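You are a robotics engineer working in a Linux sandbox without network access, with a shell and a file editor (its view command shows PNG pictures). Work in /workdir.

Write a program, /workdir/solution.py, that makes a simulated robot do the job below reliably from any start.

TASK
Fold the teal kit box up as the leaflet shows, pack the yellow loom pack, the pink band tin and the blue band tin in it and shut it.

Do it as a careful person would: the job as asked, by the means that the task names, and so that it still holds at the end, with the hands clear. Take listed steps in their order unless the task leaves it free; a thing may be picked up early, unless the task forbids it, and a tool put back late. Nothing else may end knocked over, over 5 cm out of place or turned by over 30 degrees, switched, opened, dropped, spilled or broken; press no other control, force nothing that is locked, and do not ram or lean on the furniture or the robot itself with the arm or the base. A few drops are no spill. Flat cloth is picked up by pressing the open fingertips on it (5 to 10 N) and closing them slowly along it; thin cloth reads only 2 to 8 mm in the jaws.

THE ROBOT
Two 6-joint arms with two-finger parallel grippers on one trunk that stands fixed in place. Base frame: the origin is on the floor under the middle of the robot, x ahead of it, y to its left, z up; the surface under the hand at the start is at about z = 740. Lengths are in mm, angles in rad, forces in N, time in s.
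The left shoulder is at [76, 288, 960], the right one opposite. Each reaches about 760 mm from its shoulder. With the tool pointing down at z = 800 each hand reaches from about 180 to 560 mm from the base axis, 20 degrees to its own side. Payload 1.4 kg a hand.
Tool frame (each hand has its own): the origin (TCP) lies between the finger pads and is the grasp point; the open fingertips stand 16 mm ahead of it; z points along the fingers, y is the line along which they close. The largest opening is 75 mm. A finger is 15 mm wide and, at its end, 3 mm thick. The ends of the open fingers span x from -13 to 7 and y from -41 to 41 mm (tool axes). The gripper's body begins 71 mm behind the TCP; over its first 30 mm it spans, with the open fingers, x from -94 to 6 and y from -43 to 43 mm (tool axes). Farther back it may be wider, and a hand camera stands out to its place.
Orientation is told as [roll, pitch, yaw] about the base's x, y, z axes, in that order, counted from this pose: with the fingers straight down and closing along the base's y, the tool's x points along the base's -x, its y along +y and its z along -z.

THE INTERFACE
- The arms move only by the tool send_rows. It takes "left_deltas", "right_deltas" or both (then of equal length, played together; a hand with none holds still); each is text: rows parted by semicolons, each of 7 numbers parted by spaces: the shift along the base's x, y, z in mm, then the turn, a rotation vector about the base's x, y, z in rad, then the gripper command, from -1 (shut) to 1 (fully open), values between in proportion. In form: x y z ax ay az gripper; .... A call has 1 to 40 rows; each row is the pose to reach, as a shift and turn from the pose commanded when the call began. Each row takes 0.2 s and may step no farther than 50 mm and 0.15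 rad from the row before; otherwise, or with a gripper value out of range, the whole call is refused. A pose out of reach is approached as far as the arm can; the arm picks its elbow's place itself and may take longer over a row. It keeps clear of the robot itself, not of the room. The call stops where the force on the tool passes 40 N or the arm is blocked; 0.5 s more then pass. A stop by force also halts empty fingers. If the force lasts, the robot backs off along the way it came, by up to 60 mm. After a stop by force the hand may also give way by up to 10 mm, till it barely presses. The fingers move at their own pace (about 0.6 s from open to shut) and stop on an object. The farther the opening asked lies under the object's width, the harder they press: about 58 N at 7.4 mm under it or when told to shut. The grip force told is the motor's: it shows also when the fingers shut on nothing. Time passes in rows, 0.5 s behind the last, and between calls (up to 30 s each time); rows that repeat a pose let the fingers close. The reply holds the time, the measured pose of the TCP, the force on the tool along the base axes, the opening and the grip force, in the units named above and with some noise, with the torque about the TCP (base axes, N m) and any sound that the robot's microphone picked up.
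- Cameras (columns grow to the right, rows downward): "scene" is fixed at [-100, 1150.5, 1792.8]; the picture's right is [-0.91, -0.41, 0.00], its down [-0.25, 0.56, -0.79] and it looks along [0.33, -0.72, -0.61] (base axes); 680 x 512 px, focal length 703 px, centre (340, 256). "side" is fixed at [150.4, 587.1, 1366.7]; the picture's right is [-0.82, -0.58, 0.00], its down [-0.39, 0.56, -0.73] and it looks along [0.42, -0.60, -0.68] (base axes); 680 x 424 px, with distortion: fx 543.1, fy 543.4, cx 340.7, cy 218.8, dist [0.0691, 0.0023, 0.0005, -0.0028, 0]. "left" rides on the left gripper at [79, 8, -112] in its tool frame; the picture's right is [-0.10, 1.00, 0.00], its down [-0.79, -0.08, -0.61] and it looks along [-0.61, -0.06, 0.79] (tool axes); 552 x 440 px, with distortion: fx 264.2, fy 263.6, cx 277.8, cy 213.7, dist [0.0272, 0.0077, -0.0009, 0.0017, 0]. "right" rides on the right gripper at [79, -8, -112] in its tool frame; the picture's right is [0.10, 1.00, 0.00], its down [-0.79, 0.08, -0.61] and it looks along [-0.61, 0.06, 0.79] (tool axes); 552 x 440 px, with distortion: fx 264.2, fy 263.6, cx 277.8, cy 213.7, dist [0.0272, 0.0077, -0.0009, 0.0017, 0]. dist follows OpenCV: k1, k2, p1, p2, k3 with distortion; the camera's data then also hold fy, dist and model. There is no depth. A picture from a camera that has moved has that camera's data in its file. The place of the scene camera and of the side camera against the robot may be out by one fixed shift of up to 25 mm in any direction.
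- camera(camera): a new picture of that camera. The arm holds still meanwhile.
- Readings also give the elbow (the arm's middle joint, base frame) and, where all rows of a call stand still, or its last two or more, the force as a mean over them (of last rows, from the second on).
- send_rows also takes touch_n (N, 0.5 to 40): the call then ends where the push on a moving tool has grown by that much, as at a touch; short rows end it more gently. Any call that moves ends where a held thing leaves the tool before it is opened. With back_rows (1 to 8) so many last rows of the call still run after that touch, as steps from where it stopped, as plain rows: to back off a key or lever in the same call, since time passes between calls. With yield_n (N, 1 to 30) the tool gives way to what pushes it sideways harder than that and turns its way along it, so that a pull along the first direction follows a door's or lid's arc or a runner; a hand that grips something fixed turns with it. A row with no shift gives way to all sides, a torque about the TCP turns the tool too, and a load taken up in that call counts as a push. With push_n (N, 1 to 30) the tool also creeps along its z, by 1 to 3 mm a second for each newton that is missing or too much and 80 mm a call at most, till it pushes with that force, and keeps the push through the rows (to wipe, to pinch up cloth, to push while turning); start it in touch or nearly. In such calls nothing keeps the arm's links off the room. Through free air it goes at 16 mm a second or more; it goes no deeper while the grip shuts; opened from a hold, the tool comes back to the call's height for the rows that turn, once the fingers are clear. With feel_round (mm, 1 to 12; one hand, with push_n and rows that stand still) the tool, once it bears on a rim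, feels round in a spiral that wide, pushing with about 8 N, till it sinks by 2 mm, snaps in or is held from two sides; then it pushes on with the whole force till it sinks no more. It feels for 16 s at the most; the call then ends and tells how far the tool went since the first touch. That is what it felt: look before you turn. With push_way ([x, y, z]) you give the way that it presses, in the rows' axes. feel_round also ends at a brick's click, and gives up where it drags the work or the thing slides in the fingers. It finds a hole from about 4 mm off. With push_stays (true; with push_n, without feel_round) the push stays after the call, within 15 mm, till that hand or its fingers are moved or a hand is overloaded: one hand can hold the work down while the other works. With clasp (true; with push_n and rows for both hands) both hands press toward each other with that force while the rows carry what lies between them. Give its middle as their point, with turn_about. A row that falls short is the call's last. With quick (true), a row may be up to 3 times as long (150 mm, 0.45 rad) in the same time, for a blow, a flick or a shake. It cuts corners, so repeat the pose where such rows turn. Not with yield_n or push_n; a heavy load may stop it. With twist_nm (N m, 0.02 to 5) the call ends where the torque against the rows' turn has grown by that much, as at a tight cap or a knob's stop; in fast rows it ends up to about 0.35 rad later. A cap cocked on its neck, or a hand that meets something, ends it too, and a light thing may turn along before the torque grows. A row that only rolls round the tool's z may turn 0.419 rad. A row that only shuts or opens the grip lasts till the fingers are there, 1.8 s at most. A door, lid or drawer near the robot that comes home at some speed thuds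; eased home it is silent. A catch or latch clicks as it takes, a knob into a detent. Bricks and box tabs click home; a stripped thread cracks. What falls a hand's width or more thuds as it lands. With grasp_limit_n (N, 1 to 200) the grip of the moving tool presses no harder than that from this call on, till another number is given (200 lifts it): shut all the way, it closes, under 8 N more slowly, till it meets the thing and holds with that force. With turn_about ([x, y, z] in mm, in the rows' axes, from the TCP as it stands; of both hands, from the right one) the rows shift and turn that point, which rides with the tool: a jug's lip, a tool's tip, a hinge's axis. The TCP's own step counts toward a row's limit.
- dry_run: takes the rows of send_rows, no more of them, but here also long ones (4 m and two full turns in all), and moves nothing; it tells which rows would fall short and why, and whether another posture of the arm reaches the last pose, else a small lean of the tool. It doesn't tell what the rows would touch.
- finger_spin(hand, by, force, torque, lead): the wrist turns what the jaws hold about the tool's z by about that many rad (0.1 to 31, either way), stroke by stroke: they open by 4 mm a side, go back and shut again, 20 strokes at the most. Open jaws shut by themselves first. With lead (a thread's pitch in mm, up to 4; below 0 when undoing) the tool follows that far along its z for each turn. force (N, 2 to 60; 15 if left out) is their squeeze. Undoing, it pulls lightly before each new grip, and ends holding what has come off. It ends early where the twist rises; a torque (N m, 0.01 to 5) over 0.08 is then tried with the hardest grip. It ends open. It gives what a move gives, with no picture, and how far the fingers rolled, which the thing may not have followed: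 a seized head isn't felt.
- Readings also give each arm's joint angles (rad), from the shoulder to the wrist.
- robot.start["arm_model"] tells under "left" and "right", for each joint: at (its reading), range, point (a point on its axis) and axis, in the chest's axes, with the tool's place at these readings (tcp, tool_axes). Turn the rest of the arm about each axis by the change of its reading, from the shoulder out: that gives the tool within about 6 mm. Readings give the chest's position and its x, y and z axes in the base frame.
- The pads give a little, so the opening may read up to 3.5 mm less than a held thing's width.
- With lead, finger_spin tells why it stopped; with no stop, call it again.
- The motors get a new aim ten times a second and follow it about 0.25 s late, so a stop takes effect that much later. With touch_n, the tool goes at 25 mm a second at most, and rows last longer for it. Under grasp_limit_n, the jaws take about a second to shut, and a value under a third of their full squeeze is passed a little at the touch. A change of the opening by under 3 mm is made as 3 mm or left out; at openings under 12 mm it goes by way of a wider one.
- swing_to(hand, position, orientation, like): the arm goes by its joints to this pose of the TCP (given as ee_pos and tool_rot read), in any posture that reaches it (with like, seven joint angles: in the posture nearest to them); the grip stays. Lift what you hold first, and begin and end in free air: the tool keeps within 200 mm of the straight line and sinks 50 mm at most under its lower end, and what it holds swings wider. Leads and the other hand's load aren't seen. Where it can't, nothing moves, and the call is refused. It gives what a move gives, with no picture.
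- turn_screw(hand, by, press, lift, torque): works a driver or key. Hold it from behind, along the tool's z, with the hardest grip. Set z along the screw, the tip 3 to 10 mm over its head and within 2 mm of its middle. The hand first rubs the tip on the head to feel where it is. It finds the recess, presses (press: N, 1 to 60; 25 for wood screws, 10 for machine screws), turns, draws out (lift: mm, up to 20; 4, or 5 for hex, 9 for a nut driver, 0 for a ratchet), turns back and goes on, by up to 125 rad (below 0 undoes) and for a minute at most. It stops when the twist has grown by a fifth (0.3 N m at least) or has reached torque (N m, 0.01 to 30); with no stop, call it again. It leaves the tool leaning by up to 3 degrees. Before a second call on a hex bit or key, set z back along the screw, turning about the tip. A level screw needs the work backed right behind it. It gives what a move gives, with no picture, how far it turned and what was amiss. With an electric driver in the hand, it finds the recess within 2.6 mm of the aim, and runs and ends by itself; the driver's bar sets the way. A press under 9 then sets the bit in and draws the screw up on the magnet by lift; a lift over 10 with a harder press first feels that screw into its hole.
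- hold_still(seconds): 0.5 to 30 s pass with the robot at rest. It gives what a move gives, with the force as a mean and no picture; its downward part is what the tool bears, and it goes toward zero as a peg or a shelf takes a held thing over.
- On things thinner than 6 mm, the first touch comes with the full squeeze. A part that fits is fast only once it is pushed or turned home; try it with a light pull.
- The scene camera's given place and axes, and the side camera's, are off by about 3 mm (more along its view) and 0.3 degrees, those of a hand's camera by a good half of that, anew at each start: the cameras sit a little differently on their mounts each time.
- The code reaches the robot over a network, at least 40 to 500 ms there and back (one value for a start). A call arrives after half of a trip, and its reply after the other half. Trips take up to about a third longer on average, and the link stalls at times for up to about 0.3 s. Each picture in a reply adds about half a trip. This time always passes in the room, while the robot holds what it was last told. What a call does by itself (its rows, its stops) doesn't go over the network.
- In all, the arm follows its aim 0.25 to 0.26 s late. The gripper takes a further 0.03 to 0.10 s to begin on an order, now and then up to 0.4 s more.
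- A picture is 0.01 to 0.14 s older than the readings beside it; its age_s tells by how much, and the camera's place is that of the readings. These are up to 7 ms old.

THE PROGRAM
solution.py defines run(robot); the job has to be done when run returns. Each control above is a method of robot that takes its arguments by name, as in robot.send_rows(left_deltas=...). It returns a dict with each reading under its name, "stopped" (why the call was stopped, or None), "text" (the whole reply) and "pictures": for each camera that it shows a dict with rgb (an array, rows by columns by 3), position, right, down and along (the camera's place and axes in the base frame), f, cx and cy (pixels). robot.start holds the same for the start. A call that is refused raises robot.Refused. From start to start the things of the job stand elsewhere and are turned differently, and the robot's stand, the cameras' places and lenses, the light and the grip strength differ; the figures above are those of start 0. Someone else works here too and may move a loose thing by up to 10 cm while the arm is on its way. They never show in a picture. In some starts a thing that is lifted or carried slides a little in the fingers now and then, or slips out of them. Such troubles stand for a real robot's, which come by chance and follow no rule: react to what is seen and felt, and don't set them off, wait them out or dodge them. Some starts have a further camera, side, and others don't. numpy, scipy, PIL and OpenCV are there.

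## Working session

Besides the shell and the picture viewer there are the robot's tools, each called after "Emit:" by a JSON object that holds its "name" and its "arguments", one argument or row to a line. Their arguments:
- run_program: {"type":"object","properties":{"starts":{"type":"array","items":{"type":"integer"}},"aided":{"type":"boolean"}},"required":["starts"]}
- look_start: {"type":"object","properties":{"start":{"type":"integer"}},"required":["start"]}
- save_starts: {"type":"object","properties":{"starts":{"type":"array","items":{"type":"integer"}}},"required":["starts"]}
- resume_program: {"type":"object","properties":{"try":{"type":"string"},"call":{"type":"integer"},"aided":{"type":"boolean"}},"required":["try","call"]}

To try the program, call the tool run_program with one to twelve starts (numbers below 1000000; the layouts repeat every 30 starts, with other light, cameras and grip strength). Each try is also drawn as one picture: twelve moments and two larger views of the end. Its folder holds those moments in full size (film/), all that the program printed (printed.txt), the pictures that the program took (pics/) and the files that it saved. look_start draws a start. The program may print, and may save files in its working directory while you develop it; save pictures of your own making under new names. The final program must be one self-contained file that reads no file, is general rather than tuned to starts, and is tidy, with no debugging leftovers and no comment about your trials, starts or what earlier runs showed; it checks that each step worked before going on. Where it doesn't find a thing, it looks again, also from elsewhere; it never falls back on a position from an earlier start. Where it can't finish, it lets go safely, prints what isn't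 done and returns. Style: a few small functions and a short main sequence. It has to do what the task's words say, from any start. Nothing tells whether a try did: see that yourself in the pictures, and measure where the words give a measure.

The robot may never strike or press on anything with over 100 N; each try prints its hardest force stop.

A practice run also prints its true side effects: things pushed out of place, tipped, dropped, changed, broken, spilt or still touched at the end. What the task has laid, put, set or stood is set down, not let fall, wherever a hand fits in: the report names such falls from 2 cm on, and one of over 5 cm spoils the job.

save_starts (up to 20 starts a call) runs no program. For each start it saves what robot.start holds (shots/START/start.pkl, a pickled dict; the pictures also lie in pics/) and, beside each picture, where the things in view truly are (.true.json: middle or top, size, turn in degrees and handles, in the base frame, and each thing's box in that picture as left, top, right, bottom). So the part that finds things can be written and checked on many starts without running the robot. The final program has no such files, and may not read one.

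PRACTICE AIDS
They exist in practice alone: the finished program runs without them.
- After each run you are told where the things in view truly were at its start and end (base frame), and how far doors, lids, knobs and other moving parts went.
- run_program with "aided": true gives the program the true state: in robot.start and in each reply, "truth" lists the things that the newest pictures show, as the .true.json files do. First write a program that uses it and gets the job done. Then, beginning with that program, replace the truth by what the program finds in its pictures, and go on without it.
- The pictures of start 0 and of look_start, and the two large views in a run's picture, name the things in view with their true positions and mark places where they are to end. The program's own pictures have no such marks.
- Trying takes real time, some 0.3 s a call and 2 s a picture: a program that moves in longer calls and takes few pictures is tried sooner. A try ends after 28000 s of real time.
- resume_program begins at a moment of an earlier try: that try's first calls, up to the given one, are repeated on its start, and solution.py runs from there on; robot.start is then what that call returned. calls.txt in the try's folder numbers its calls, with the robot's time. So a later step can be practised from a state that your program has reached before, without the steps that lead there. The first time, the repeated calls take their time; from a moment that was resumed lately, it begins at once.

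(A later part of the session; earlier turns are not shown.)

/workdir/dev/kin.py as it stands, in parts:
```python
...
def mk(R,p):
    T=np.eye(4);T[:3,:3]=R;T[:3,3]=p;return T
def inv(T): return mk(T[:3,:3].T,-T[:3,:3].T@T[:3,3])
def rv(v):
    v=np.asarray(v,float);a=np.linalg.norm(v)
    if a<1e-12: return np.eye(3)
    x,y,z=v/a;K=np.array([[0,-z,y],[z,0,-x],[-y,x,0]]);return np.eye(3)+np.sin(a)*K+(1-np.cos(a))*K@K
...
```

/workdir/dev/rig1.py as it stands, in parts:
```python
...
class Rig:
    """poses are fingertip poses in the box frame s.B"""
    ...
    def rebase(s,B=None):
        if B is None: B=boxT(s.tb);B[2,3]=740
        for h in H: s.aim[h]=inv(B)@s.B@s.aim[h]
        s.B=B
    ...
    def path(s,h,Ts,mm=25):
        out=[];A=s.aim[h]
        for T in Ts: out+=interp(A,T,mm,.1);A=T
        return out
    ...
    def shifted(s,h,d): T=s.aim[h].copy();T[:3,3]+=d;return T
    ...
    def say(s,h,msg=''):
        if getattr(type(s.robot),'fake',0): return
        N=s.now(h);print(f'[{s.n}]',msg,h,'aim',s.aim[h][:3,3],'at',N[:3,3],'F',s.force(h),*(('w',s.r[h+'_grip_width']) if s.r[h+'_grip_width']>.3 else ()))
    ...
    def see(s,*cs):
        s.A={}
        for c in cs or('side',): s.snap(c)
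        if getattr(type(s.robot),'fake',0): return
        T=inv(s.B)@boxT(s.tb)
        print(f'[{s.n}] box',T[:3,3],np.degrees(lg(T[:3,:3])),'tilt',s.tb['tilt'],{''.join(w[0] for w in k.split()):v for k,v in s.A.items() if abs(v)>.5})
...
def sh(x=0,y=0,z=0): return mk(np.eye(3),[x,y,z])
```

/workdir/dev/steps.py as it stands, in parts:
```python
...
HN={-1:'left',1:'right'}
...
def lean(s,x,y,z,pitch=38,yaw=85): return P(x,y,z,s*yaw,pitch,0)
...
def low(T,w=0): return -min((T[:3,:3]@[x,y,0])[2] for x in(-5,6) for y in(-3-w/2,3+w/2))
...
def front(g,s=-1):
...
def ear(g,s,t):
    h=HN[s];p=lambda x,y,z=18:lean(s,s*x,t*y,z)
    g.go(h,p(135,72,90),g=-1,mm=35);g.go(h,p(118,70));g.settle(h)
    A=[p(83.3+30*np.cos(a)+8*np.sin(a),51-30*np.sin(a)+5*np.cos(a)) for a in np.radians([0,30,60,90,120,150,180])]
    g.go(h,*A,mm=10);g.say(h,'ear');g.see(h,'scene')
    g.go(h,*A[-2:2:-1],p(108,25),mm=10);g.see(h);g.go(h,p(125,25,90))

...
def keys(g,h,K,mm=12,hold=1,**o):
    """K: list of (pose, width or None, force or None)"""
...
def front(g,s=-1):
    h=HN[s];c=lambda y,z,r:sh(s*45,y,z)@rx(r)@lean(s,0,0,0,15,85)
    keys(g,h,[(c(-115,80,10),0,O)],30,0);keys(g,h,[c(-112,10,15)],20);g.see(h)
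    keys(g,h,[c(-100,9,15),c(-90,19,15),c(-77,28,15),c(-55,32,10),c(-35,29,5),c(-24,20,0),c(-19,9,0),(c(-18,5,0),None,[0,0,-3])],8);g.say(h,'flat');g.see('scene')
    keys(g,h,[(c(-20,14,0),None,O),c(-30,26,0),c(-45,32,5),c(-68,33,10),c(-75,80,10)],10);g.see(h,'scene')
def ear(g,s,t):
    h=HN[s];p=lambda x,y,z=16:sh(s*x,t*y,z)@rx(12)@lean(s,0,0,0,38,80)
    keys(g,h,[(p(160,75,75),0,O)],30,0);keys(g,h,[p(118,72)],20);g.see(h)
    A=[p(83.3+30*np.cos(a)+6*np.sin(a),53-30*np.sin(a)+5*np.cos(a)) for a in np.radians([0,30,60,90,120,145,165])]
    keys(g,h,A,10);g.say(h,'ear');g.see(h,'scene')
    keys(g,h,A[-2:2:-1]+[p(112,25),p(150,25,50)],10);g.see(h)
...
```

Emit:
{"name": "resume_program", "arguments": {
  "try": "041_start19",
  "call": 164,
  "aided": true
}}

```text
start 19: the program ran to its end; ended at 260 s after 21 calls; force stops 0; side effects: none; picture: runs/042_start19/film.png
truly, at the start (base frame, mm): teal kit box middle [334.0, 22.0, 741.0], turned -115.0 degrees; yellow loom pack middle [396.0, -427.0, 758.0], turned 152.0 degrees; teal kit box inside top [338.0, 20.0, 742.0], turned -115.0 degrees; pink band tin middle [467.0, -295.0, 757.0], turned 152.0 degrees; blue band tin middle [431.0, -361.0, 757.0], turned 152.0 degrees; teal kit box front wall middle [266.0, 53.0, 741.0], turned to 0.0 degrees (shut 90.0, open 0.0); teal kit box right front ear middle [223.0, -43.0, 741.0], turned to -0.0 degrees (shut 90.0, open 0.0); teal kit box right outer wall middle [288.0, -79.0, 741.0], turned to -0.0 degrees (shut 90.0, open 0.0); teal kit box right wall top middle [277.0, -104.0, 741.0], turned to -0.0 degrees (shut 90.0, open 0.0); teal kit box right inner wall middle [265.0, -128.0, 741.0], turned to -0.0 degrees (shut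 90.0, open 0.0); teal kit box right back ear middle [358.0, -105.0, 741.0], turned to 0.0 degrees (shut 90.0, open 0.0); teal kit box back wall middle [403.0, -10.0, 741.0], turned to -0.0 degrees (shut 90.0, open 0.0); teal kit box left front ear middle [311.0, 149.0, 741.0], turned to -0.0 degrees (shut 90.0, open 0.0); teal kit box left outer wall middle [381.0, 123.0, 741.0], turned to -0.0 degrees (shut 90.0, open 0.0); party goods board middle [431.0, -361.0, 744.0], turned 152.0 degrees; teal kit box left wall top middle [392.0, 148.0, 741.0], turned to -0.0 degrees (shut 90.0, open 0.0)
truly, at the end (base frame, mm): teal kit box middle [478.0, 53.0, 741.0], turned -113.0 degrees; yellow loom pack middle [396.0, -427.0, 758.0], turned 152.0 degrees; teal kit box inside top [482.0, 52.0, 742.0], turned -113.0 degrees; pink band tin middle [467.0, -295.0, 757.0], turned 152.0 degrees; blue band tin middle [431.0, -361.0, 757.0], turned 152.0 degrees; teal kit box right outer wall middle [436.0, -49.0, 741.0], turned to 0.2 degrees (shut 90.0, open 0.0); teal kit box right wall top middle [425.0, -74.0, 741.0], turned to -0.2 degrees (shut 90.0, open 0.0); teal kit box right front ear middle [372.0, -16.0, 752.0], turned to 1.1 degrees (shut 90.0, open 0.0); teal kit box right back ear middle [497.0, -64.0, 765.0], turned to -36.6 degrees (shut 90.0, open 0.0); teal kit box back wall middle [524.0, 35.0, 766.0], turned to 93.9 degrees (shut 90.0, open 0.0); teal kit box front wall middle [411.0, 81.0, 753.0], turned to 27.8 degrees (shut 90.0, open 0.0); teal kit box right inner wall middle [415.0, -99.0, 741.0], turned to 0.5 degrees (shut 90.0, open 0.0); teal kit box right lid wing middle [483.0, -52.0, 842.0], turned to 1.5 degrees (shut 90.0, open 0.0); teal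 kit box lid middle [520.0, 36.0, 841.0], turned to -1.3 degrees (shut 90.0, open 0.0); teal kit box left front ear middle [452.0, 178.0, 752.0], turned to -0.0 degrees (shut 90.0, open 0.0); teal kit box tuck flap middle [517.0, 37.0, 912.0], turned to -0.9 degrees (shut 90.0, open 0.0)
truly, parts that move: teal kit box front wall turns from 90 (shut) to 0 (open) degrees: 0 at the start, 0 to 55.6 on the way, 27.8 at the end; teal kit box right front ear turns from 90 (shut) to 0 (open) degrees: -0 at the start, -0 to 1.1 on the way, 1.1 at the end; teal kit box right outer wall turns from 90 (shut) to 0 (open) degrees: -0 at the start, -1 to 3 on the way, 0.2 at the end; teal kit box right wall top turns from 90 (shut) to 0 (open) degrees: -0 at the start, -0.4 to 1.8 on the way, -0.2 at the end; teal kit box right inner wall turns from 90 (shut) to 0 (open) degrees: -0 at the start, -0 to 2.1 on the way, 0.5 at the end; teal kit box right back ear turns from 90 (shut) to 0 (open) degrees: 0 at the start, -36.6 to 1.6 on the way, -36.6 at the end; teal kit box back wall turns from 90 (shut) to 0 (open) degrees: -0 at the start, -0 to 163.3 on the way, 93.9 at the end; teal kit box left front ear turns from 90 (shut) to 0 (open) degrees: -0 at the start, -0 to -0 on the way, -0 at the end
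[168]  left aim [-10.  -33.6  43.7] at [-10.7 -37.3  43.3] F [-0.3  2.4 -0.9] w 36.6
[169] box [ 4.4 18.5  9. ] [ 0.  0. -7.] tilt 3 {'riw': 2.1, 'fw': 55.6, 'rwt': 1.8, 'row': -0.9, 'rfe': 1.1, 'rbe': -36.6, 'bw': 95.5, 'l': -1.3, 'rlw': 1.5}
[170]  left aim [-10.   -8.7  32.6] at [-16.  -12.4  27.8] F [ 0.3  2.2 -1.1] w 36.3
[171] box [12.3 43.2  1. ] [  0.   0. -16.] tilt 0 {'fw': 48.4, 'rfe': 1.1, 'rbe': -36.6, 'bw': 94.2, 'l': -1.3, 'rlw': 1.5}
[172]  left aim [-10.   -2.   25.3] at [-19.1 -15.   10.2] F [-0.2  1.8 -0.7] w 36.3
[173] box [14.7 49.5  1. ] [  0.   0. -18.] tilt 0 {'fw': 29.1, 'rfe': 1.1, 'rbe': -36.6, 'bw': 94.0, 'rlw': 1.5, 'lwt': 1.3}
[174]  left aim [-10.    1.   20.2] at [-20.1 -15.2   7.8] F [ 0.5  1.9 -6.6] w 36.3
[175] box [14.7 49.5  1. ] [  0.   0. -18.] tilt 0 {'fw': 27.7, 'rfe': 1.1, 'rbe': -36.6, 'rlw': 1.5, 'bw': 94.0, 'lwt': 1.3}
[178] box [14.7 49.5  1. ] [  0.   0. -18.] tilt 0 {'rfe': 1.1, 'fw': 27.8, 'rbe': -36.6, 'rlw': 1.5, 'l': -1.3, 'tf': -0.9, 'bw': 94.1}
[180] box [14.7 49.5  1. ] [  0.   0. -18.] tilt 0 {'fw': 27.8, 'rlw': 1.5, 'rfe': 1.1, 'l': -1.3, 'tf': -0.9, 'rbe': -36.6, 'bw': 94.0}
   ! 184 ['stopped in row 8 (right hand): the arm was blocked (hand on something outside); the commanded pose is now the measured one']
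```

```bash
cd /workdir; cat >> dev/steps.py <<'E'
def hold2(g,s,x,y,w=60,pitch=40,f=20):
    h=HN[s];c=lambda z:sh(x,y,z)@lean(s,0,0,0,pitch,90);z=1.5+low(c(0))
    keys(g,h,[(c(95),w,O),c(z+10)],25,0);keys(g,h,[(c(z),None,[0,0,-3]),(c(z),None,[0,0,-f])],4);g.say(h,'hold')
def slide(g,s,D):
    h=HN[s];keys(g,h,[(g.aim[h],None,[0,0,-6]),D@g.aim[h]],12,2);g.say(h,'slide');g.see('scene');g.rebase(g.B@D if getattr(type(g.robot),'fake',0) else None);keys(g,h,[(g.aim[h],None,[0,0,-20])])
def unhold(g,s):
    h=HN[s];keys(g,h,[(g.aim[h],None,O),g.shifted(h,[0,0,85])],30,0)
E
cat > solution.py <<'E'
import sys;sys.path.insert(0,'/workdir/dev')
from steps import *
def run(robot):
    g=Rig(robot,(41,164));h='left';r='right';fake=getattr(type(robot),'fake',0)
    g.rebase()
    keys(g,h,[lean(-1,-200,-60,110,25,80)],30,0)
    unhold(g,1);hold2(g,1,100,-5)
    B=mk(rv([0,0,-np.pi/2]),[372,80,740]);slide(g,1,inv(g.B)@B)
    front(g,x=-20)
    ear(g,-1,-1);ear(g,-1,1)
E
python3 dev/fake.py 19 41 164 | tail -3
```

```text
ok 198 calls 52 s
```

Emit:
{"name": "resume_program", "arguments": {
  "try": "041_start19",
  "call": 164,
  "aided": true
}}

```text
start 19: the program ran to its end; ended at 283 s after 34 calls; force stops 0; side effects: kit box right side is still touched; picture: runs/043_start19/film.png
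truly, at the start (base frame, mm): teal kit box middle [334.0, 22.0, 741.0], turned -115.0 degrees; yellow loom pack middle [396.0, -427.0, 758.0], turned 152.0 degrees; teal kit box inside top [338.0, 20.0, 742.0], turned -115.0 degrees; pink band tin middle [467.0, -295.0, 757.0], turned 152.0 degrees; blue band tin middle [431.0, -361.0, 757.0], turned 152.0 degrees; teal kit box front wall middle [266.0, 53.0, 741.0], turned to 0.0 degrees (shut 90.0, open 0.0); teal kit box right front ear middle [223.0, -43.0, 741.0], turned to -0.0 degrees (shut 90.0, open 0.0); teal kit box right outer wall middle [288.0, -79.0, 741.0], turned to -0.0 degrees (shut 90.0, open 0.0); teal kit box right wall top middle [277.0, -104.0, 741.0], turned to -0.0 degrees (shut 90.0, open 0.0); teal kit box right inner wall middle [265.0, -128.0, 741.0], turned to -0.0 degrees (shut 90.0, open 0.0); teal kit box right back ear middle [358.0, -105.0, 741.0], turned to 0.0 degrees (shut 90.0, open 0.0); teal kit box back wall middle [403.0, -10.0, 741.0], turned to -0.0 degrees (shut 90.0, open 0.0); teal kit box left front ear middle [311.0, 149.0, 741.0], turned to -0.0 degrees (shut 90.0, open 0.0); teal kit box left outer wall middle [381.0, 123.0, 741.0], turned to -0.0 degrees (shut 90.0, open 0.0); party goods board middle [431.0, -361.0, 744.0], turned 152.0 degrees; teal kit box left wall top middle [392.0, 148.0, 741.0], turned to -0.0 degrees (shut 90.0, open 0.0)
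truly, at the end (base frame, mm): teal kit box middle [422.0, 61.0, 741.0], turned -105.0 degrees; yellow loom pack middle [396.0, -427.0, 758.0], turned 152.0 degrees; teal kit box inside top [426.0, 60.0, 742.0], turned -105.0 degrees; pink band tin middle [467.0, -295.0, 757.0], turned 152.0 degrees; blue band tin middle [431.0, -361.0, 757.0], turned 152.0 degrees; teal kit box right outer wall middle [394.0, -47.0, 741.0], turned to -0.0 degrees (shut 90.0, open 0.0); teal kit box right wall top middle [387.0, -73.0, 741.0], turned to 0.3 degrees (shut 90.0, open 0.0); teal kit box right front ear middle [327.0, -23.0, 754.0], turned to -2.8 degrees (shut 90.0, open 0.0); teal kit box right inner wall middle [380.0, -99.0, 741.0], turned to 0.2 degrees (shut 90.0, open 0.0); teal kit box right back ear middle [459.0, -53.0, 764.0], turned to -36.6 degrees (shut 90.0, open 0.0); teal kit box left front ear middle [382.0, 180.0, 755.0], turned to 1.4 degrees (shut 90.0, open 0.0); teal kit box left inner wall middle [464.0, 220.0, 742.0], turned to 1.1 degrees (shut 90.0, open 0.0); teal kit box left wall top middle [457.0, 195.0, 741.0], turned to 1.1 degrees (shut 90.0, open 0.0); teal kit box right lid wing middle [448.0, -45.0, 843.0], turned to 0.4 degrees (shut 90.0, open 0.0); teal kit box left outer wall middle [450.0, 168.0, 741.0], turned to 0.0 degrees (shut 90.0, open 0.0); teal kit box front wall middle [354.0, 79.0, 756.0], turned to 36.5 degrees (shut 90.0, open 0.0)
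truly, parts that move: teal kit box front wall turns from 90 (shut) to 0 (open) degrees: 0 at the start, 0 to 92 on the way, 36.5 at the end; teal kit box right front ear turns from 90 (shut) to 0 (open) degrees: -0 at the start, -23.2 to 1.1 on the way, -2.8 at the end; teal kit box right outer wall turns from 90 (shut) to 0 (open) degrees: -0 at the start, -0 to 0.1 on the way, -0 at the end; teal kit box right wall top turns from 90 (shut) to 0 (open) degrees: -0 at the start, -0.2 to 0.3 on the way, 0.3 at the end; teal kit box right inner wall turns from 90 (shut) to 0 (open) degrees: -0 at the start, -0 to 0.3 on the way, 0.2 at the end; teal kit box right back ear turns from 90 (shut) to 0 (open) degrees: 0 at the start, -36.6 to 0 on the way, -36.6 at the end; teal kit box back wall turns from 90 (shut) to 0 (open) degrees: -0 at the start, -0 to 91.5 on the way, 90.2 at the end; teal kit box left front ear turns from 90 (shut) to 0 (open) degrees: -0 at the start, -1.4 to 1.4 on the way, 1.4 at the end
[168] hold right aim [100.   -5.    5.4] at [106.3 -15.2  -4.2] F [ -0.3   0.7 -16.8] w 59.4
[169] slide right aim [ 96.1 -53.8   5.4] at [ 99.8 -48.8   2.1] F [-0.3 -0.7 -4.5] w 59.4
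[170] box [ -8.7 -37.9   1. ] [0. 0. 5.] tilt 0 {'rfe': 1.1, 'rbe': -36.6, 'llw': 1.5, 'fw': 24.4, 'liw': 1.3, 'bw': 91.4, 'lwt': 1.3}
[174]  left aim [-20.  -33.6  43.7] at [-16.3 -38.7  42.6] F [-1.1  2.3  0.2] w 36.0
[175] box [1. 0. 1.] [0. 0. 0.] tilt 0 {'fw': 80.1, 'rfe': -3.4, 'rbe': -36.6, 'bw': 91.4, 'l': -1.5}
[176]  left aim [-20.   -8.7  32.6] at [-18.6 -27.7  30.3] F [-0.8  4.8 -4.6] w 36.3
[177] box [1. 1. 1.] [ 0.  0. -1.] tilt 0 {'fw': 92.0, 'rfe': -23.2, 'rbe': -36.6, 'bw': 91.4, 'l': -1.5}
[178]  left aim [-20.   -2.   25.3] at [-23.8 -28.5  14.1] F [-1.1  4.2 -3.5] w 36.3
[179] box [1. 2. 1.] [ 0.  0. -1.] tilt 0 {'fw': 88.3, 'rfe': -14.2, 'rbe': -36.6, 'bw': 91.4, 'l': -1.5}
[180]  left aim [-20.    1.   20.2] at [-29.4 -28.8   3.6] F [-1.   3.2 -4.6] w 36.0
[181] box [1. 2. 1.] [ 0.  0. -1.] tilt 0 {'fw': 86.9, 'rfe': -10.8, 'rbe': -36.6, 'bw': 90.2, 'lwt': 1.3}
[184] box [1. 2. 1.] [ 0.  0. -1.] tilt 0 {'rfe': -4.6, 'rbe': -36.6, 'fw': 48.9, 'l': -1.6, 'llw': 1.5, 'tf': -0.9}
[187] box [1. 2. 1.] [ 0.  0. -1.] tilt 0 {'rfe': -4.5, 'rbe': -36.6, 'lwt': 1.1, 'liw': 1.2, 'fw': 48.6}
[188] ear left aim [-62. -26.  16.] at [-107.5  -36.3    3.8] F [14.6  2.5 -8.2]
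[189] box [22. 30.  1.] [  0.   0. -15.] tilt 0 {'lfe': -1.4, 'rfe': -1.4, 'rbe': -36.6, 'lwt': 1.1, 'liw': 1.2, 'fw': 21.6, 'bw': 90.2}
[191] box [22. 30.  1.] [  0.   0. -15.] tilt 0 {'rfe': -2.8, 'rbe': -36.6, 'lfe': 1.4, 'liw': 1.2, 'fw': 36.4, 'lwt': 1.1, 'bw': 90.2}
[194] box [22. 30.  1.] [  0.   0. -15.] tilt 0 {'liw': 1.1, 'lwt': 1.1, 'rfe': -2.8, 'lbe': -29.0, 'rbe': -36.6, 'lfe': 1.4, 'llw': 1.5}
[195] ear left aim [-62.  26.  16.] at [-61.3  26.8  16.4] F [0.1 0.4 0.1]
[196] box [22. 30.  1.] [  0.   0. -15.] tilt 0 {'lfe': 1.4, 'rfe': -2.8, 'lwt': 1.1, 'rbe': -36.6, 'liw': 1.1, 'lbe': -29.0, 'fw': 36.5}
[198] box [22. 30.  1.] [  0.   0. -15.] tilt 0 {'rfe': -2.8, 'rbe': -36.6, 'lfe': 1.4, 'liw': 1.1, 'lwt': 1.1, 'fw': 36.5}
```

```bash
cd /workdir; cat > solution.py <<'E'
import sys;sys.path.insert(0,'/workdir/dev')
from steps import *
def run(robot):
    g=Rig(robot,(41,164));h='left';r='right';fake=getattr(type(robot),'fake',0)
    g.rebase()
    keys(g,h,[lean(-1,-200,-60,110,25,80)],30,0)
    unhold(g,1);hold2(g,1,140,0,w=70)
    B=mk(rv([0,0,-np.pi/2]),[362,80,740]);slide(g,1,inv(g.B)@B)
    front(g,x=0)
    unhold(g,1);g.see('scene');g.rebase();hold2(g,1,60,0,w=50,pitch=45)
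    ear(g,-1,-1);ear(g,-1,1)
E
sed -i 's/(g.aim\[h\],None,\[0,0,-6\]),D@g.aim\[h\]\],12,2)/(g.aim[h],None,[0,0,-8]),(D@g.aim[h],None,[0,-2,-8])],12,2)/' dev/steps.py
python3 dev/fake.py 19 41 164 | tail -3
```

```text
ok 202 calls 60 s
```

Emit:
{"name": "resume_program", "arguments": {
  "try": "041_start19",
  "call": 164,
  "aided": true
}}

```text
start 19: the program ran to its end; ended at 291 s after 38 calls; force stops 0; side effects: kit box right side is still touched; kit box right dust is still touched; picture: runs/044_start19/film.png
truly, at the start (base frame, mm): teal kit box middle [334.0, 22.0, 741.0], turned -115.0 degrees; yellow loom pack middle [396.0, -427.0, 758.0], turned 152.0 degrees; teal kit box inside top [338.0, 20.0, 742.0], turned -115.0 degrees; pink band tin middle [467.0, -295.0, 757.0], turned 152.0 degrees; blue band tin middle [431.0, -361.0, 757.0], turned 152.0 degrees; teal kit box front wall middle [266.0, 53.0, 741.0], turned to 0.0 degrees (shut 90.0, open 0.0); teal kit box right front ear middle [223.0, -43.0, 741.0], turned to -0.0 degrees (shut 90.0, open 0.0); teal kit box right outer wall middle [288.0, -79.0, 741.0], turned to -0.0 degrees (shut 90.0, open 0.0); teal kit box right wall top middle [277.0, -104.0, 741.0], turned to -0.0 degrees (shut 90.0, open 0.0); teal kit box right inner wall middle [265.0, -128.0, 741.0], turned to -0.0 degrees (shut 90.0, open 0.0); teal kit box right back ear middle [358.0, -105.0, 741.0], turned to 0.0 degrees (shut 90.0, open 0.0); teal kit box back wall middle [403.0, -10.0, 741.0], turned to -0.0 degrees (shut 90.0, open 0.0); teal kit box left front ear middle [311.0, 149.0, 741.0], turned to -0.0 degrees (shut 90.0, open 0.0); teal kit box left outer wall middle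 [381.0, 123.0, 741.0], turned to -0.0 degrees (shut 90.0, open 0.0); party goods board middle [431.0, -361.0, 744.0], turned 152.0 degrees; teal kit box left wall top middle [392.0, 148.0, 741.0], turned to -0.0 degrees (shut 90.0, open 0.0)
truly, at the end (base frame, mm): teal kit box middle [375.0, 99.0, 741.0], turned -81.0 degrees; yellow loom pack middle [396.0, -427.0, 758.0], turned 152.0 degrees; teal kit box inside top [379.0, 100.0, 742.0], turned -81.0 degrees; pink band tin middle [467.0, -295.0, 757.0], turned 152.0 degrees; blue band tin middle [431.0, -361.0, 757.0], turned 152.0 degrees; teal kit box right outer wall middle [391.0, -10.0, 741.0], turned to -0.0 degrees (shut 90.0, open 0.0); teal kit box right wall top middle [396.0, -37.0, 741.0], turned to 0.5 degrees (shut 90.0, open 0.0); teal kit box right front ear middle [326.0, -12.0, 763.0], turned to -27.4 degrees (shut 90.0, open 0.0); teal kit box left back ear middle [412.0, 211.0, 765.0], turned to -11.8 degrees (shut 90.0, open 0.0); teal kit box right inner wall middle [400.0, -64.0, 741.0], turned to 0.4 degrees (shut 90.0, open 0.0); teal kit box left lid wing middle [393.0, 199.0, 841.0], turned to 14.7 degrees (shut 90.0, open 0.0); teal kit box left wall top middle [354.0, 236.0, 741.0], turned to 1.2 degrees (shut 90.0, open 0.0); teal kit box left inner wall middle [350.0, 262.0, 742.0], turned to 1.2 degrees (shut 90.0, open 0.0); teal kit box left outer wall middle [358.0, 209.0, 741.0], turned to 0.1 degrees (shut 90.0, open 0.0); teal kit box right back ear middle [452.0, 9.0, 765.0], turned to -36.9 degrees (shut 90.0, open 0.0); teal kit box right lid wing middle [432.0, 12.0, 843.0], turned to -17.7 degrees (shut 90.0, open 0.0)
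truly, parts that move: teal kit box front wall turns from 90 (shut) to 0 (open) degrees: 0 at the start, 0 to 148.7 on the way, 112.6 at the end; teal kit box right front ear turns from 90 (shut) to 0 (open) degrees: -0 at the start, -55.4 to 1.1 on the way, -27.4 at the end; teal kit box right outer wall turns from 90 (shut) to 0 (open) degrees: -0 at the start, -1.3 to 1.8 on the way, -0 at the end; teal kit box right wall top turns from 90 (shut) to 0 (open) degrees: -0 at the start, -0.5 to 0.5 on the way, 0.5 at the end; teal kit box right inner wall turns from 90 (shut) to 0 (open) degrees: -0 at the start, -0 to 0.7 on the way, 0.4 at the end; teal kit box right back ear turns from 90 (shut) to 0 (open) degrees: 0 at the start, -40 to 0 on the way, -36.9 at the end; teal kit box back wall turns from 90 (shut) to 0 (open) degrees: -0 at the start, -0 to 101 on the way, 92 at the end; teal kit box left front ear turns from 90 (shut) to 0 (open) degrees: -0 at the start, -13.5 to 2.1 on the way, 2.1 at the end
ide right aim [136.3 -55.3   5.4] at [140.5 -54.9   1.5] F [-0.3 -2.2 -6.8] w 69.6
[170] box [ -0.7 -49.2   1. ] [0. 0. 2.] tilt 0 {'rbe': -36.6, 'rfe': 1.1, 'rlw': 1.7, 'llw': 1.5, 'liw': 1.3, 'lwt': 1.2, 'bw': 100.6}
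[174]  left aim [  0.  -33.6  43.7] at [  3.4 -36.3  43.2] F [-0.8  2.6  0.1] w 36.3
[175] box [-0.1  1.   1. ] [0. 0. 0.] tilt 0 {'riw': 0.7, 'fw': 83.9, 'row': -1.3, 'rfe': 1.1, 'rbe': -36.6, 'l': -1.4, 'bw': 101.0, 'rlw': 1.5, 'tf': -0.9}
[176]  left aim [ 0.  -8.7 32.6] at [ 2.9 -6.  33.4] F [-0.6  2.  -2.1] w 36.0
[177] box [-0.1  1.   1. ] [0. 0. 0.] tilt 0 {'fw': 132.6, 'bw': 101.0, 'l': -1.4, 'rbe': -36.6, 'rlw': 1.5, 'llw': 1.5}
[178]  left aim [ 0.  -2.  25.3] at [ 2.9 -1.1 28.4] F [ 0.1  2.  -7.1] w 36.0
[179] box [-0.1  1.   1. ] [0. 0. 0.] tilt 0 {'fw': 143.3, 'rfe': -4.8, 'bw': 101.0, 'l': -1.4, 'rbe': -36.6, 'rlw': 1.5, 'lfe': -4.8, 'llw': 1.5}
[180]  left aim [ 0.   1.  20.2] at [ 2.3  0.7 25.2] F [  0.4   2.1 -12.6] w 36.0
[181] box [-0.1  1.   1. ] [0. 0. 0.] tilt 0 {'fw': 148.7, 'bw': 100.3, 'rfe': -13.5, 'l': -1.4, 'rbe': -36.6, 'rlw': 3.4, 'lfe': -13.5}
[184] box [-0.1  1.   1. ] [0. 0. 0.] tilt 0 {'rfe': -3.3, 'fw': 81.3, 'rbe': -36.6, 'l': -1.4, 'tf': -0.9, 'rlw': 3.2, 'bw': 100.3, 'llw': 1.5}
[186] box [-0.9 -2.   1. ] [ 0.  0. -1.] tilt 0 {'rlw': 1.5, 'fw': 81.3, 'l': -1.4, 'rfe': -3.3, 'tf': -0.9, 'rbe': -36.6, 'bw': 97.6, 'llw': 1.5}
[188] hold right aim [60.   0.   5.7] at [ 69.3 -10.7  -3.3] F [ -1.5   0.8 -18.5] w 49.5
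[191] box [-34.1  -0.4   1. ] [0. 0. 7.] tilt 0 {'lfe': -3.3, 'rfe': -3.3, 'rbe': -36.6, 'lwt': 1.2, 'fw': 81.2, 'rlw': 0.6, 'liw': 1.2}
[192] ear left aim [-62. -26.  16.] at [-68.7 -37.5  11. ] F [ 1.9  1.4 -0.2]
[193] box [-33.   13.7   1. ] [0. 0. 1.] tilt 0 {'rfe': -55.2, 'fw': 112.6, 'lfe': 1.4, 'rbe': -36.6, 'lwt': 1.2, 'rlw': 0.6, 'bw': 92.0}
[195] box [-33.2  15.7   1. ] [0. 0. 0.] tilt 0 {'rfe': -28.3, 'lfe': 2.1, 'lwt': 1.2, 'rbe': -36.6, 'liw': 1.2, 'llw': 1.4, 'rlw': 0.6}
[198] box [-33.2  16.7   1. ] [0. 0. 0.] tilt 0 {'lbe': -21.0, 'rfe': -28.3, 'llw': 0.8, 'rbe': -36.6, 'lwt': 1.2, 'liw': 1.2, 'rlw': 0.6}
[199] ear left aim [-62.  26.  16.] at [-125.8   81.6   44.8] F [ 22.8  19.2 -27.9]
[200] box [-20.6   7.6   4. ] [0. 0. 7.] tilt 2 {'row': 1.8, 'lbe': -11.9, 'rfe': -27.3, 'llw': 35.5, 'rbe': -40.0, 'lwt': 1.2, 'liw': 1.2, 'rlw': -20.0}
[202] box [-21.7  -4.5   1. ] [ 0.  0. 13.] tilt 0 {'rfe': -27.4, 'lbe': -11.8, 'llw': 14.7, 'lwt': 1.2, 'liw': 1.2, 'rbe': -36.9, 'rlw': -17.7}
```

```bash
cd /workdir; cat dev/util.py dev/kin.py dev/flat.py dev/rig0.py; python3 - <<'E'
import json,glob
t=json.load(open(sorted(glob.glob('/workdir/shots/19/pics/*scene*.true.json'))[0]))
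t=t if isinstance(t,list) else t.get('things',t)
for x in t: print(x)
E
```

```text
import json,glob,pickle,numpy as np,cv2
from scipy.spatial.transform import Rotation as Rot
def loadpic(path):
    p=json.load(open(path[:-4]+'.json')); p={k:(np.array(v) if isinstance(v,list) else v) for k,v in p.items()}
    p['rgb']=cv2.imread(path)[:,:,::-1].copy(); return p
def truth(s):
    T={}
    for f in sorted(glob.glob(f'/workdir/shots/{s}/pics/*.true.json')):
        for t in json.load(open(f))['things']: T[t['name']]=t
    return T
def start(s): return pickle.load(open(f'/workdir/shots/{s}/start.pkl','rb'))
def Kd(p): return np.array([[p['f'],0,p['cx']],[0,p.get('fy',p['f']),p['cy']],[0,0,1.]]),np.array(p.get('dist',[0,0,0,0,0]),float)
def camT(p):
    T=np.eye(4);M=np.array([p['right'],p['down'],p['along']]).T
    U,_,V=np.linalg.svd(M);T[:3,:3]=U@V;T[:3,3]=p['position'];return T
def proj(p,Tcam,P):
    q=(np.asarray(P,float)-Tcam[:3,3])@Tcam[:3,:3]
    x=q[...,0]/q[...,2];y=q[...,1]/q[...,2];K,d=Kd(p);r=x*x+y*y;k=1+d[0]*r+d[1]*r*r+d[4]*r**3
    return np.stack([K[0,0]*(x*k+2*d[2]*x*y+d[3]*(r+2*x*x))+K[0,2],K[1,1]*(y*k+d[2]*(r+2*y*y)+2*d[3]*x*y)+K[1,2]],-1)
def boxT(t):
    T=np.eye(4);T[:3,:3]=Rot.from_euler('z',t['yaw'],degrees=True).as_matrix();T[:3,3]=t['centre'];return T
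def rect(p,Tcam,x0,x1,y0,y1,s,z=0.75):
    X,Y=np.meshgrid(np.arange(x0,x1,1/s),np.arange(y1,y0,-1/s))
    uv=proj(p,Tcam,np.stack([X,Y,X*0+z],-1)).astype(np.float32)
    return cv2.remap(p['rgb'],uv[...,0],uv[...,1],cv2.INTER_CUBIC)
def montage(ims,n,path,f=1):
    h=max(i.shape[0] for i in ims);w=max(i.shape[1] for i in ims)
    ims=[np.pad(i,((0,h-i.shape[0]),(0,w-i.shape[1]),(0,0))) for i in ims]
    while len(ims)%n: ims.append(ims[0]*0)
    M=np.vstack([np.hstack(ims[i:i+n]) for i in range(0,len(ims),n)])
    if f!=1: M=cv2.resize(M,None,fx=f,fy=f,interpolation=cv2.INTER_AREA if f<1 else cv2.INTER_CUBIC)
    cv2.imwrite(path,M[:,:,::-1])
import numpy as np
from scipy.spatial.transform import Rotation as Rot
R0=np.diag([-1.,1,-1])
JI=[0,1,3,4,5,6]
def mk(R,p):
    T=np.eye(4);T[:3,:3]=R;T[:3,3]=p;return T
def inv(T): return mk(T[:3,:3].T,-T[:3,:3].T@T[:3,3])
def rv(v):
    v=np.asarray(v,float);a=np.linalg.norm(v)
    if a<1e-12: return np.eye(3)
    x,y,z=v/a;K=np.array([[0,-z,y],[z,0,-x],[-y,x,0]]);return np.eye(3)+np.sin(a)*K+(1-np.cos(a))*K@K
def lg(R): return Rot.from_matrix(R).as_rotvec()
def read(r,h): return mk(Rot.from_euler('xyz',r[h+'_tool_rot']).as_matrix()@R0,r[h+'_ee_pos'])
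def tool(p,roll=0,pitch=0,yaw=0): return mk(Rot.from_euler('xyz',[roll,pitch,yaw],degrees=True).as_matrix()@R0,p)
def ftool(p,yaw=0,pitch=0,roll=0): return mk(Rot.from_euler('ZYX',[yaw,pitch,roll],degrees=True).as_matrix()@R0,p)
class Kin:
    def __init__(s,m,chest=(0,0,960)):
        s.at=np.array(m['at'])[JI];s.rng=np.array(m['range'])[JI];s.pt=np.array(m['point'])[JI]+chest
        s.ax=np.array(m['axis'])[JI];s.ax/=np.linalg.norm(s.ax,axis=1)[:,None]
        U,_,V=np.linalg.svd(np.array(m['tool_axes']).T);s.T0=mk(U@V,np.array(m['tcp'])+chest)
    def fk(s,q,full=False):
        T=np.eye(4);A=[];P=[]
        for i in range(6):
            A.append(T[:3,:3]@s.ax[i]);P.append(T[:3,:3]@s.pt[i]+T[:3,3])
            R=rv(s.ax[i]*(q[i]-s.at[i]));T=T@mk(R,s.pt[i]-R@s.pt[i])
        T=T@s.T0
        return (T,np.array(A),np.array(P)) if full else T
    def jac(s,q):
        T,A,P=s.fk(q,True);return T,np.vstack([np.cross(A,T[:3,3]-P).T,A.T])
    def ik(s,G,q=None,clip=False):
        q=np.array(s.at if q is None else q,float)
        for _ in range(60):
            T,J=s.jac(q);e=np.r_[G[:3,3]-T[:3,3],200*lg(G[:3,:3]@T[:3,:3].T)];J[3:]*=200
            if np.linalg.norm(e)<.02: break
            d=np.linalg.solve(J.T@J+25*np.eye(6),J.T@e);q+=d*min(1,.4/np.abs(d).max())
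            if clip:q=np.clip(q,*s.rng.T)
        return q,np.linalg.norm(e)
    def margin(s,q): return np.minimum(q-s.rng[:,0],s.rng[:,1]-q)
import numpy as np,cv2
from scipy.ndimage import map_coordinates
from scipy.optimize import least_squares
from kin import *
from util import proj,camT
HALF=[(0,-90),(7.5,-93),(10.5,-100.5),(83,-100.5),(83,-99),(104,-98),(129,-84),(129,-56),(129,-52),(135.7,-52),(135.7,-48.5),(189,-45.3),(189,45.3),(135.7,48.5),(135.7,52),(129,52),(129,56),(129,84),(104,98.5),(83,99.5),(77,102.5),(86,105),(96,112),(107,126),(117.5,146),(117.5,181),(77,195),(77,201),(71.5,201),(71.5,226),(66,239),(52,245),(0,245)]
import os
if os.path.exists('/workdir/dev/half.npy'): HALF=[tuple(v) for v in np.load('/workdir/dev/half.npy')]
def samples(half=None,step=3):
    half=HALF if half is None else half
    P=[];N=[];I=[]
    for i,(a,b) in enumerate(zip(np.array(half[:-1]),np.array(half[1:]))):
        L=np.linalg.norm(b-a)
        if L<15: continue
        t=(b-a)/L
        for s in np.arange(3,L-2,step):
            for m in(1,-1): P.append([*((a+t*s)*[m,1]),0]);N.append([t[1]*m,-t[0],0]);I.append((i,s/L))
    return np.array(P),np.array(N),np.array(I)
def teal(rgb):
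    f=rgb.astype(np.float32)+6;gb=(f[...,1]+f[...,2])/2
    return (gb-f[...,0])/(gb+f[...,0])
def upd(T,x): return T@mk(rv(x[:3]),x[3:6])
def find(p,te,red,T,P,N,rng):
    P=P.copy();P[:,2]=-.75*np.sign(((T[:3,3]-P)*N).sum(1))
    a=proj(p,T,P);n=proj(p,T,P+N)-a;tt=proj(p,T,P+np.cross(N,[0,0,1]))-a
    n2=np.stack([tt[:,1],-tt[:,0]],1);n2/=np.linalg.norm(n2,axis=1)[:,None];n=n2*np.sign((n2*n).sum(1))[:,None]
    s=np.arange(-rng-3,rng+3.1,0.5);q=a[:,None]+s[None,:,None]*n[:,None]
    v=map_coordinates(te,[q[...,1],q[...,0]],order=1,cval=np.nan);r=map_coordinates(red,[q[...,1],q[...,0]],order=1,cval=np.nan)
    sc=np.nan_to_num((v[:,:-12]-v[:,12:]>0.15)*(r[:,12:]>r[:,:-12]*1.6+10)*(r[:,7:-5]-r[:,5:-7]))
    k=sc.argmax(1);ok=(sc.max(1)>8)&(((P-T[:3,3])@T[:3,2])>20)
    w=np.take_along_axis(r,k[:,None]+np.arange(13),1);lo=w[:,:2].mean(1);hi=w[:,-2:].mean(1)
    fr=np.clip((w-lo[:,None])/(hi-lo+1e-6)[:,None],0,1)
    off=s[k]+(6.25-.5*fr.sum(1));ok&=np.isfinite(off)
    return P,a+(np.nan_to_num(off)-.2)[:,None]*n,n,ok
def fit(p,T,half=None,rngs=(16,10,6,3,2,2),full=False):
    P0,N,I=samples(half);te=cv2.GaussianBlur(teal(p['rgb']),(0,0),0.8);red=p['rgb'][...,0].astype(np.float32)
    for rng in rngs:
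        P,tgt,n,ok=find(p,te,red,T,P0,N,rng)
        if ok.sum()<40: return None,0,0
        x=least_squares(lambda x:((proj(p,upd(T,x),P[ok])-tgt[ok])*n[ok]).sum(1),np.zeros(6),loss='cauchy',f_scale=max(rng/5,.4),x_scale=[.003]*3+[1]*3)
        T=upd(T,x.x)
    if full: return T,(P[ok],tgt[ok],n[ok],N[ok],I[ok]),np.median(np.abs(x.fun))
    return T,(np.abs(x.fun)<1).sum(),np.median(np.abs(x.fun))
def fit_multi(p,T0,**k):
    best=(None,0,0)
    for dx in ([0,0,0],[.05,0,0],[-.05,0,0],[0,.05,0],[0,-.05,0]):
        r=fit(p,upd(T0,np.r_[dx,0,0,0]),**k)
        if r[1]>best[1]: best=r
    return best
import numpy as np,pickle,time
from kin import *
H=('left','right')
def interp(A,B,mm,rad=0.12):
    d=B[:3,3]-A[:3,3];w=lg(B[:3,:3]@A[:3,:3].T);n=int(max(np.linalg.norm(d)/mm,np.linalg.norm(w)/rad))+1
    return [mk(rv(w*k/n)@A[:3,:3],A[:3,3]+d*k/n) for k in range(1,n+1)]
class Rig:
    def __init__(s,robot):
        s.robot=robot;s.r=robot.start;s.cmd={h:read(s.r,h) for h in H};s.g={h:s.r[h+'_grip_width']/37.5-1 for h in H}
        s.g={h:float(np.clip(v,-1,1)) for h,v in s.g.items()}
        s.log=[]
    def q(s,h): return np.array(s.r[h+'_joint angles'])[JI]
    def play(s,paths,**o):
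        n=max(len(p) for p in paths.values())
        for i in range(0,n,40):
            kw={}
            for h,p in paths.items():
                p=(p+[p[-1]]*n)[:n][i:i+40];C=s.cmd[h]
                kw[h+'_deltas']=';'.join(' '.join('%.4f'%v for v in[*(T[:3,3]-C[:3,3]),*lg(T[:3,:3]@C[:3,:3].T),s.g[h]]) for T in p)
                s.cmd[h]=p[-1]
            s.r=s.robot.send_rows(**kw,**o)
            odd=[l for l in s.r['text'].split('\n') if not l.startswith(('left_','right_','chest','clock','left joints','right joints'))]
            if odd: print('   !',odd,s.r['stopped'])
            if s.r['stopped'] or any('out of reach' in l for l in odd):
                for h in paths: s.cmd[h]=read(s.r,h)
                break
        return s.r
    def go(s,h,T,mm=30,hold=2,**o): return s.play({h:interp(s.cmd[h],T,mm)+[T]*hold},**o)
    def snap(s,c):
        r=s.robot.camera(camera=c);s.truth=r.get('truth');return r['pictures'][c]
{'name': 'teal kit box', 'centre': [334.0, 22.0, 741.0], 'size': [171.0, 102.0, 2.0], 'yaw': -115.0, 'tilt': 0, 'foot_top_z': [740.0, 742.0], 'box': [359, 241, 453, 337]}
{'name': 'yellow loom pack', 'centre': [396.0, -427.0, 758.0], 'size': [70.0, 34.0, 20.0], 'yaw': 152.0, 'tilt': 0, 'foot_top_z': [748.0, 768.0], 'box': [194, 162, 233, 188]}
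{'name': 'teal kit box inside', 'top': [338.0, 20.0, 742.0], 'size': [132.0, 76.0], 'yaw': -115.0}
{'name': 'pink band tin', 'centre': [467.0, -295.0, 757.0], 'size': [42.0, 42.0, 19.0], 'yaw': 152.0, 'tilt': 0, 'foot_top_z': [748.0, 767.0], 'box': [218, 218, 241, 241]}
{'name': 'blue band tin', 'centre': [431.0, -361.0, 757.0], 'size': [42.0, 42.0, 19.0], 'yaw': 152.0, 'tilt': 0, 'foot_top_z': [748.0, 767.0], 'box': [210, 190, 233, 212]}
{'name': 'teal kit box front wall', 'centre': [266.0, 53.0, 741.0], 'moves': 'turns', 'axis': [0.42, 0.91, 0.0], 'pivot': [288.0, 43.0, 741.0], 'now': 0.0, 'shut_open': [90.0, 0.0], 'box': [408, 234, 478, 315]}
{'name': 'teal kit box right front ear', 'centre': [223.0, -43.0, 741.0], 'handles': [[219.0, -60.0, 741.0]], 'moves': 'turns', 'axis': [-0.91, 0.42, 0.0], 'pivot': [230.0, -22.0, 741.0], 'now': -0.0, 'shut_open': [90.0, 0.0], 'box': [399, 219, 430, 242]}
{'name': 'teal kit box right outer wall', 'centre': [288.0, -79.0, 741.0], 'moves': 'turns', 'axis': [-0.91, 0.42, 0.0], 'pivot': [298.0, -56.0, 741.0], 'now': -0.0, 'shut_open': [90.0, 0.0], 'box': [347, 222, 408, 259]}
{'name': 'teal kit box right wall top', 'centre': [277.0, -104.0, 741.0], 'moves': 'turns', 'axis': [-0.91, 0.42, 0.0], 'pivot': [278.0, -102.0, 741.0], 'now': -0.0, 'shut_open': [90.0, 0.0], 'box': [348, 221, 395, 238]}
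{'name': 'teal kit box right inner wall', 'centre': [265.0, -128.0, 741.0], 'handles': [[258.0, -143.0, 741.0]], 'moves': 'turns', 'axis': [-0.91, 0.42, 0.0], 'pivot': [276.0, -106.0, 741.0], 'now': -0.0, 'shut_open': [90.0, 0.0], 'box': [340, 204, 394, 236]}
{'name': 'teal kit box right back ear', 'centre': [358.0, -105.0, 741.0], 'handles': [[347.0, -119.0, 741.0]], 'moves': 'turns', 'axis': [-0.91, 0.42, 0.0], 'pivot': [369.0, -86.0, 741.0], 'now': 0.0, 'shut_open': [90.0, 0.0], 'box': [331, 242, 358, 268]}
{'name': 'teal kit box back wall', 'centre': [403.0, -10.0, 741.0], 'moves': 'turns', 'axis': [-0.42, -0.91, 0.0], 'pivot': [381.0, 1.0, 741.0], 'now': -0.0, 'shut_open': [90.0, 0.0], 'box': [334, 260, 400, 347]}
{'name': 'teal kit box left front ear', 'centre': [311.0, 149.0, 741.0], 'handles': [[321.0, 163.0, 741.0]], 'moves': 'turns', 'axis': [0.91, -0.42, 0.0], 'pivot': [300.0, 130.0, 741.0], 'now': -0.0, 'shut_open': [90.0, 0.0], 'box': [454, 305, 484, 336]}
{'name': 'teal kit box left outer wall', 'centre': [381.0, 123.0, 741.0], 'moves': 'turns', 'axis': [0.91, -0.42, 0.0], 'pivot': [370.0, 100.0, 741.0], 'now': -0.0, 'shut_open': [90.0, 0.0], 'box': [401, 315, 469, 363]}
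{'name': 'party goods board', 'centre': [431.0, -361.0, 744.0], 'size': [130.0, 240.0, 8.0], 'yaw': 152.0, 'tilt': 0, 'foot_top_z': [740.0, 748.0], 'box': [179, 156, 270, 263]}
{'name': 'teal kit box left wall top', 'centre': [392.0, 148.0, 741.0], 'moves': 'turns', 'axis': [0.91, -0.42, 0.0], 'pivot': [391.0, 145.0, 741.0], 'now': -0.0, 'shut_open': [90.0, 0.0], 'box': [416, 340, 469, 364]}
```

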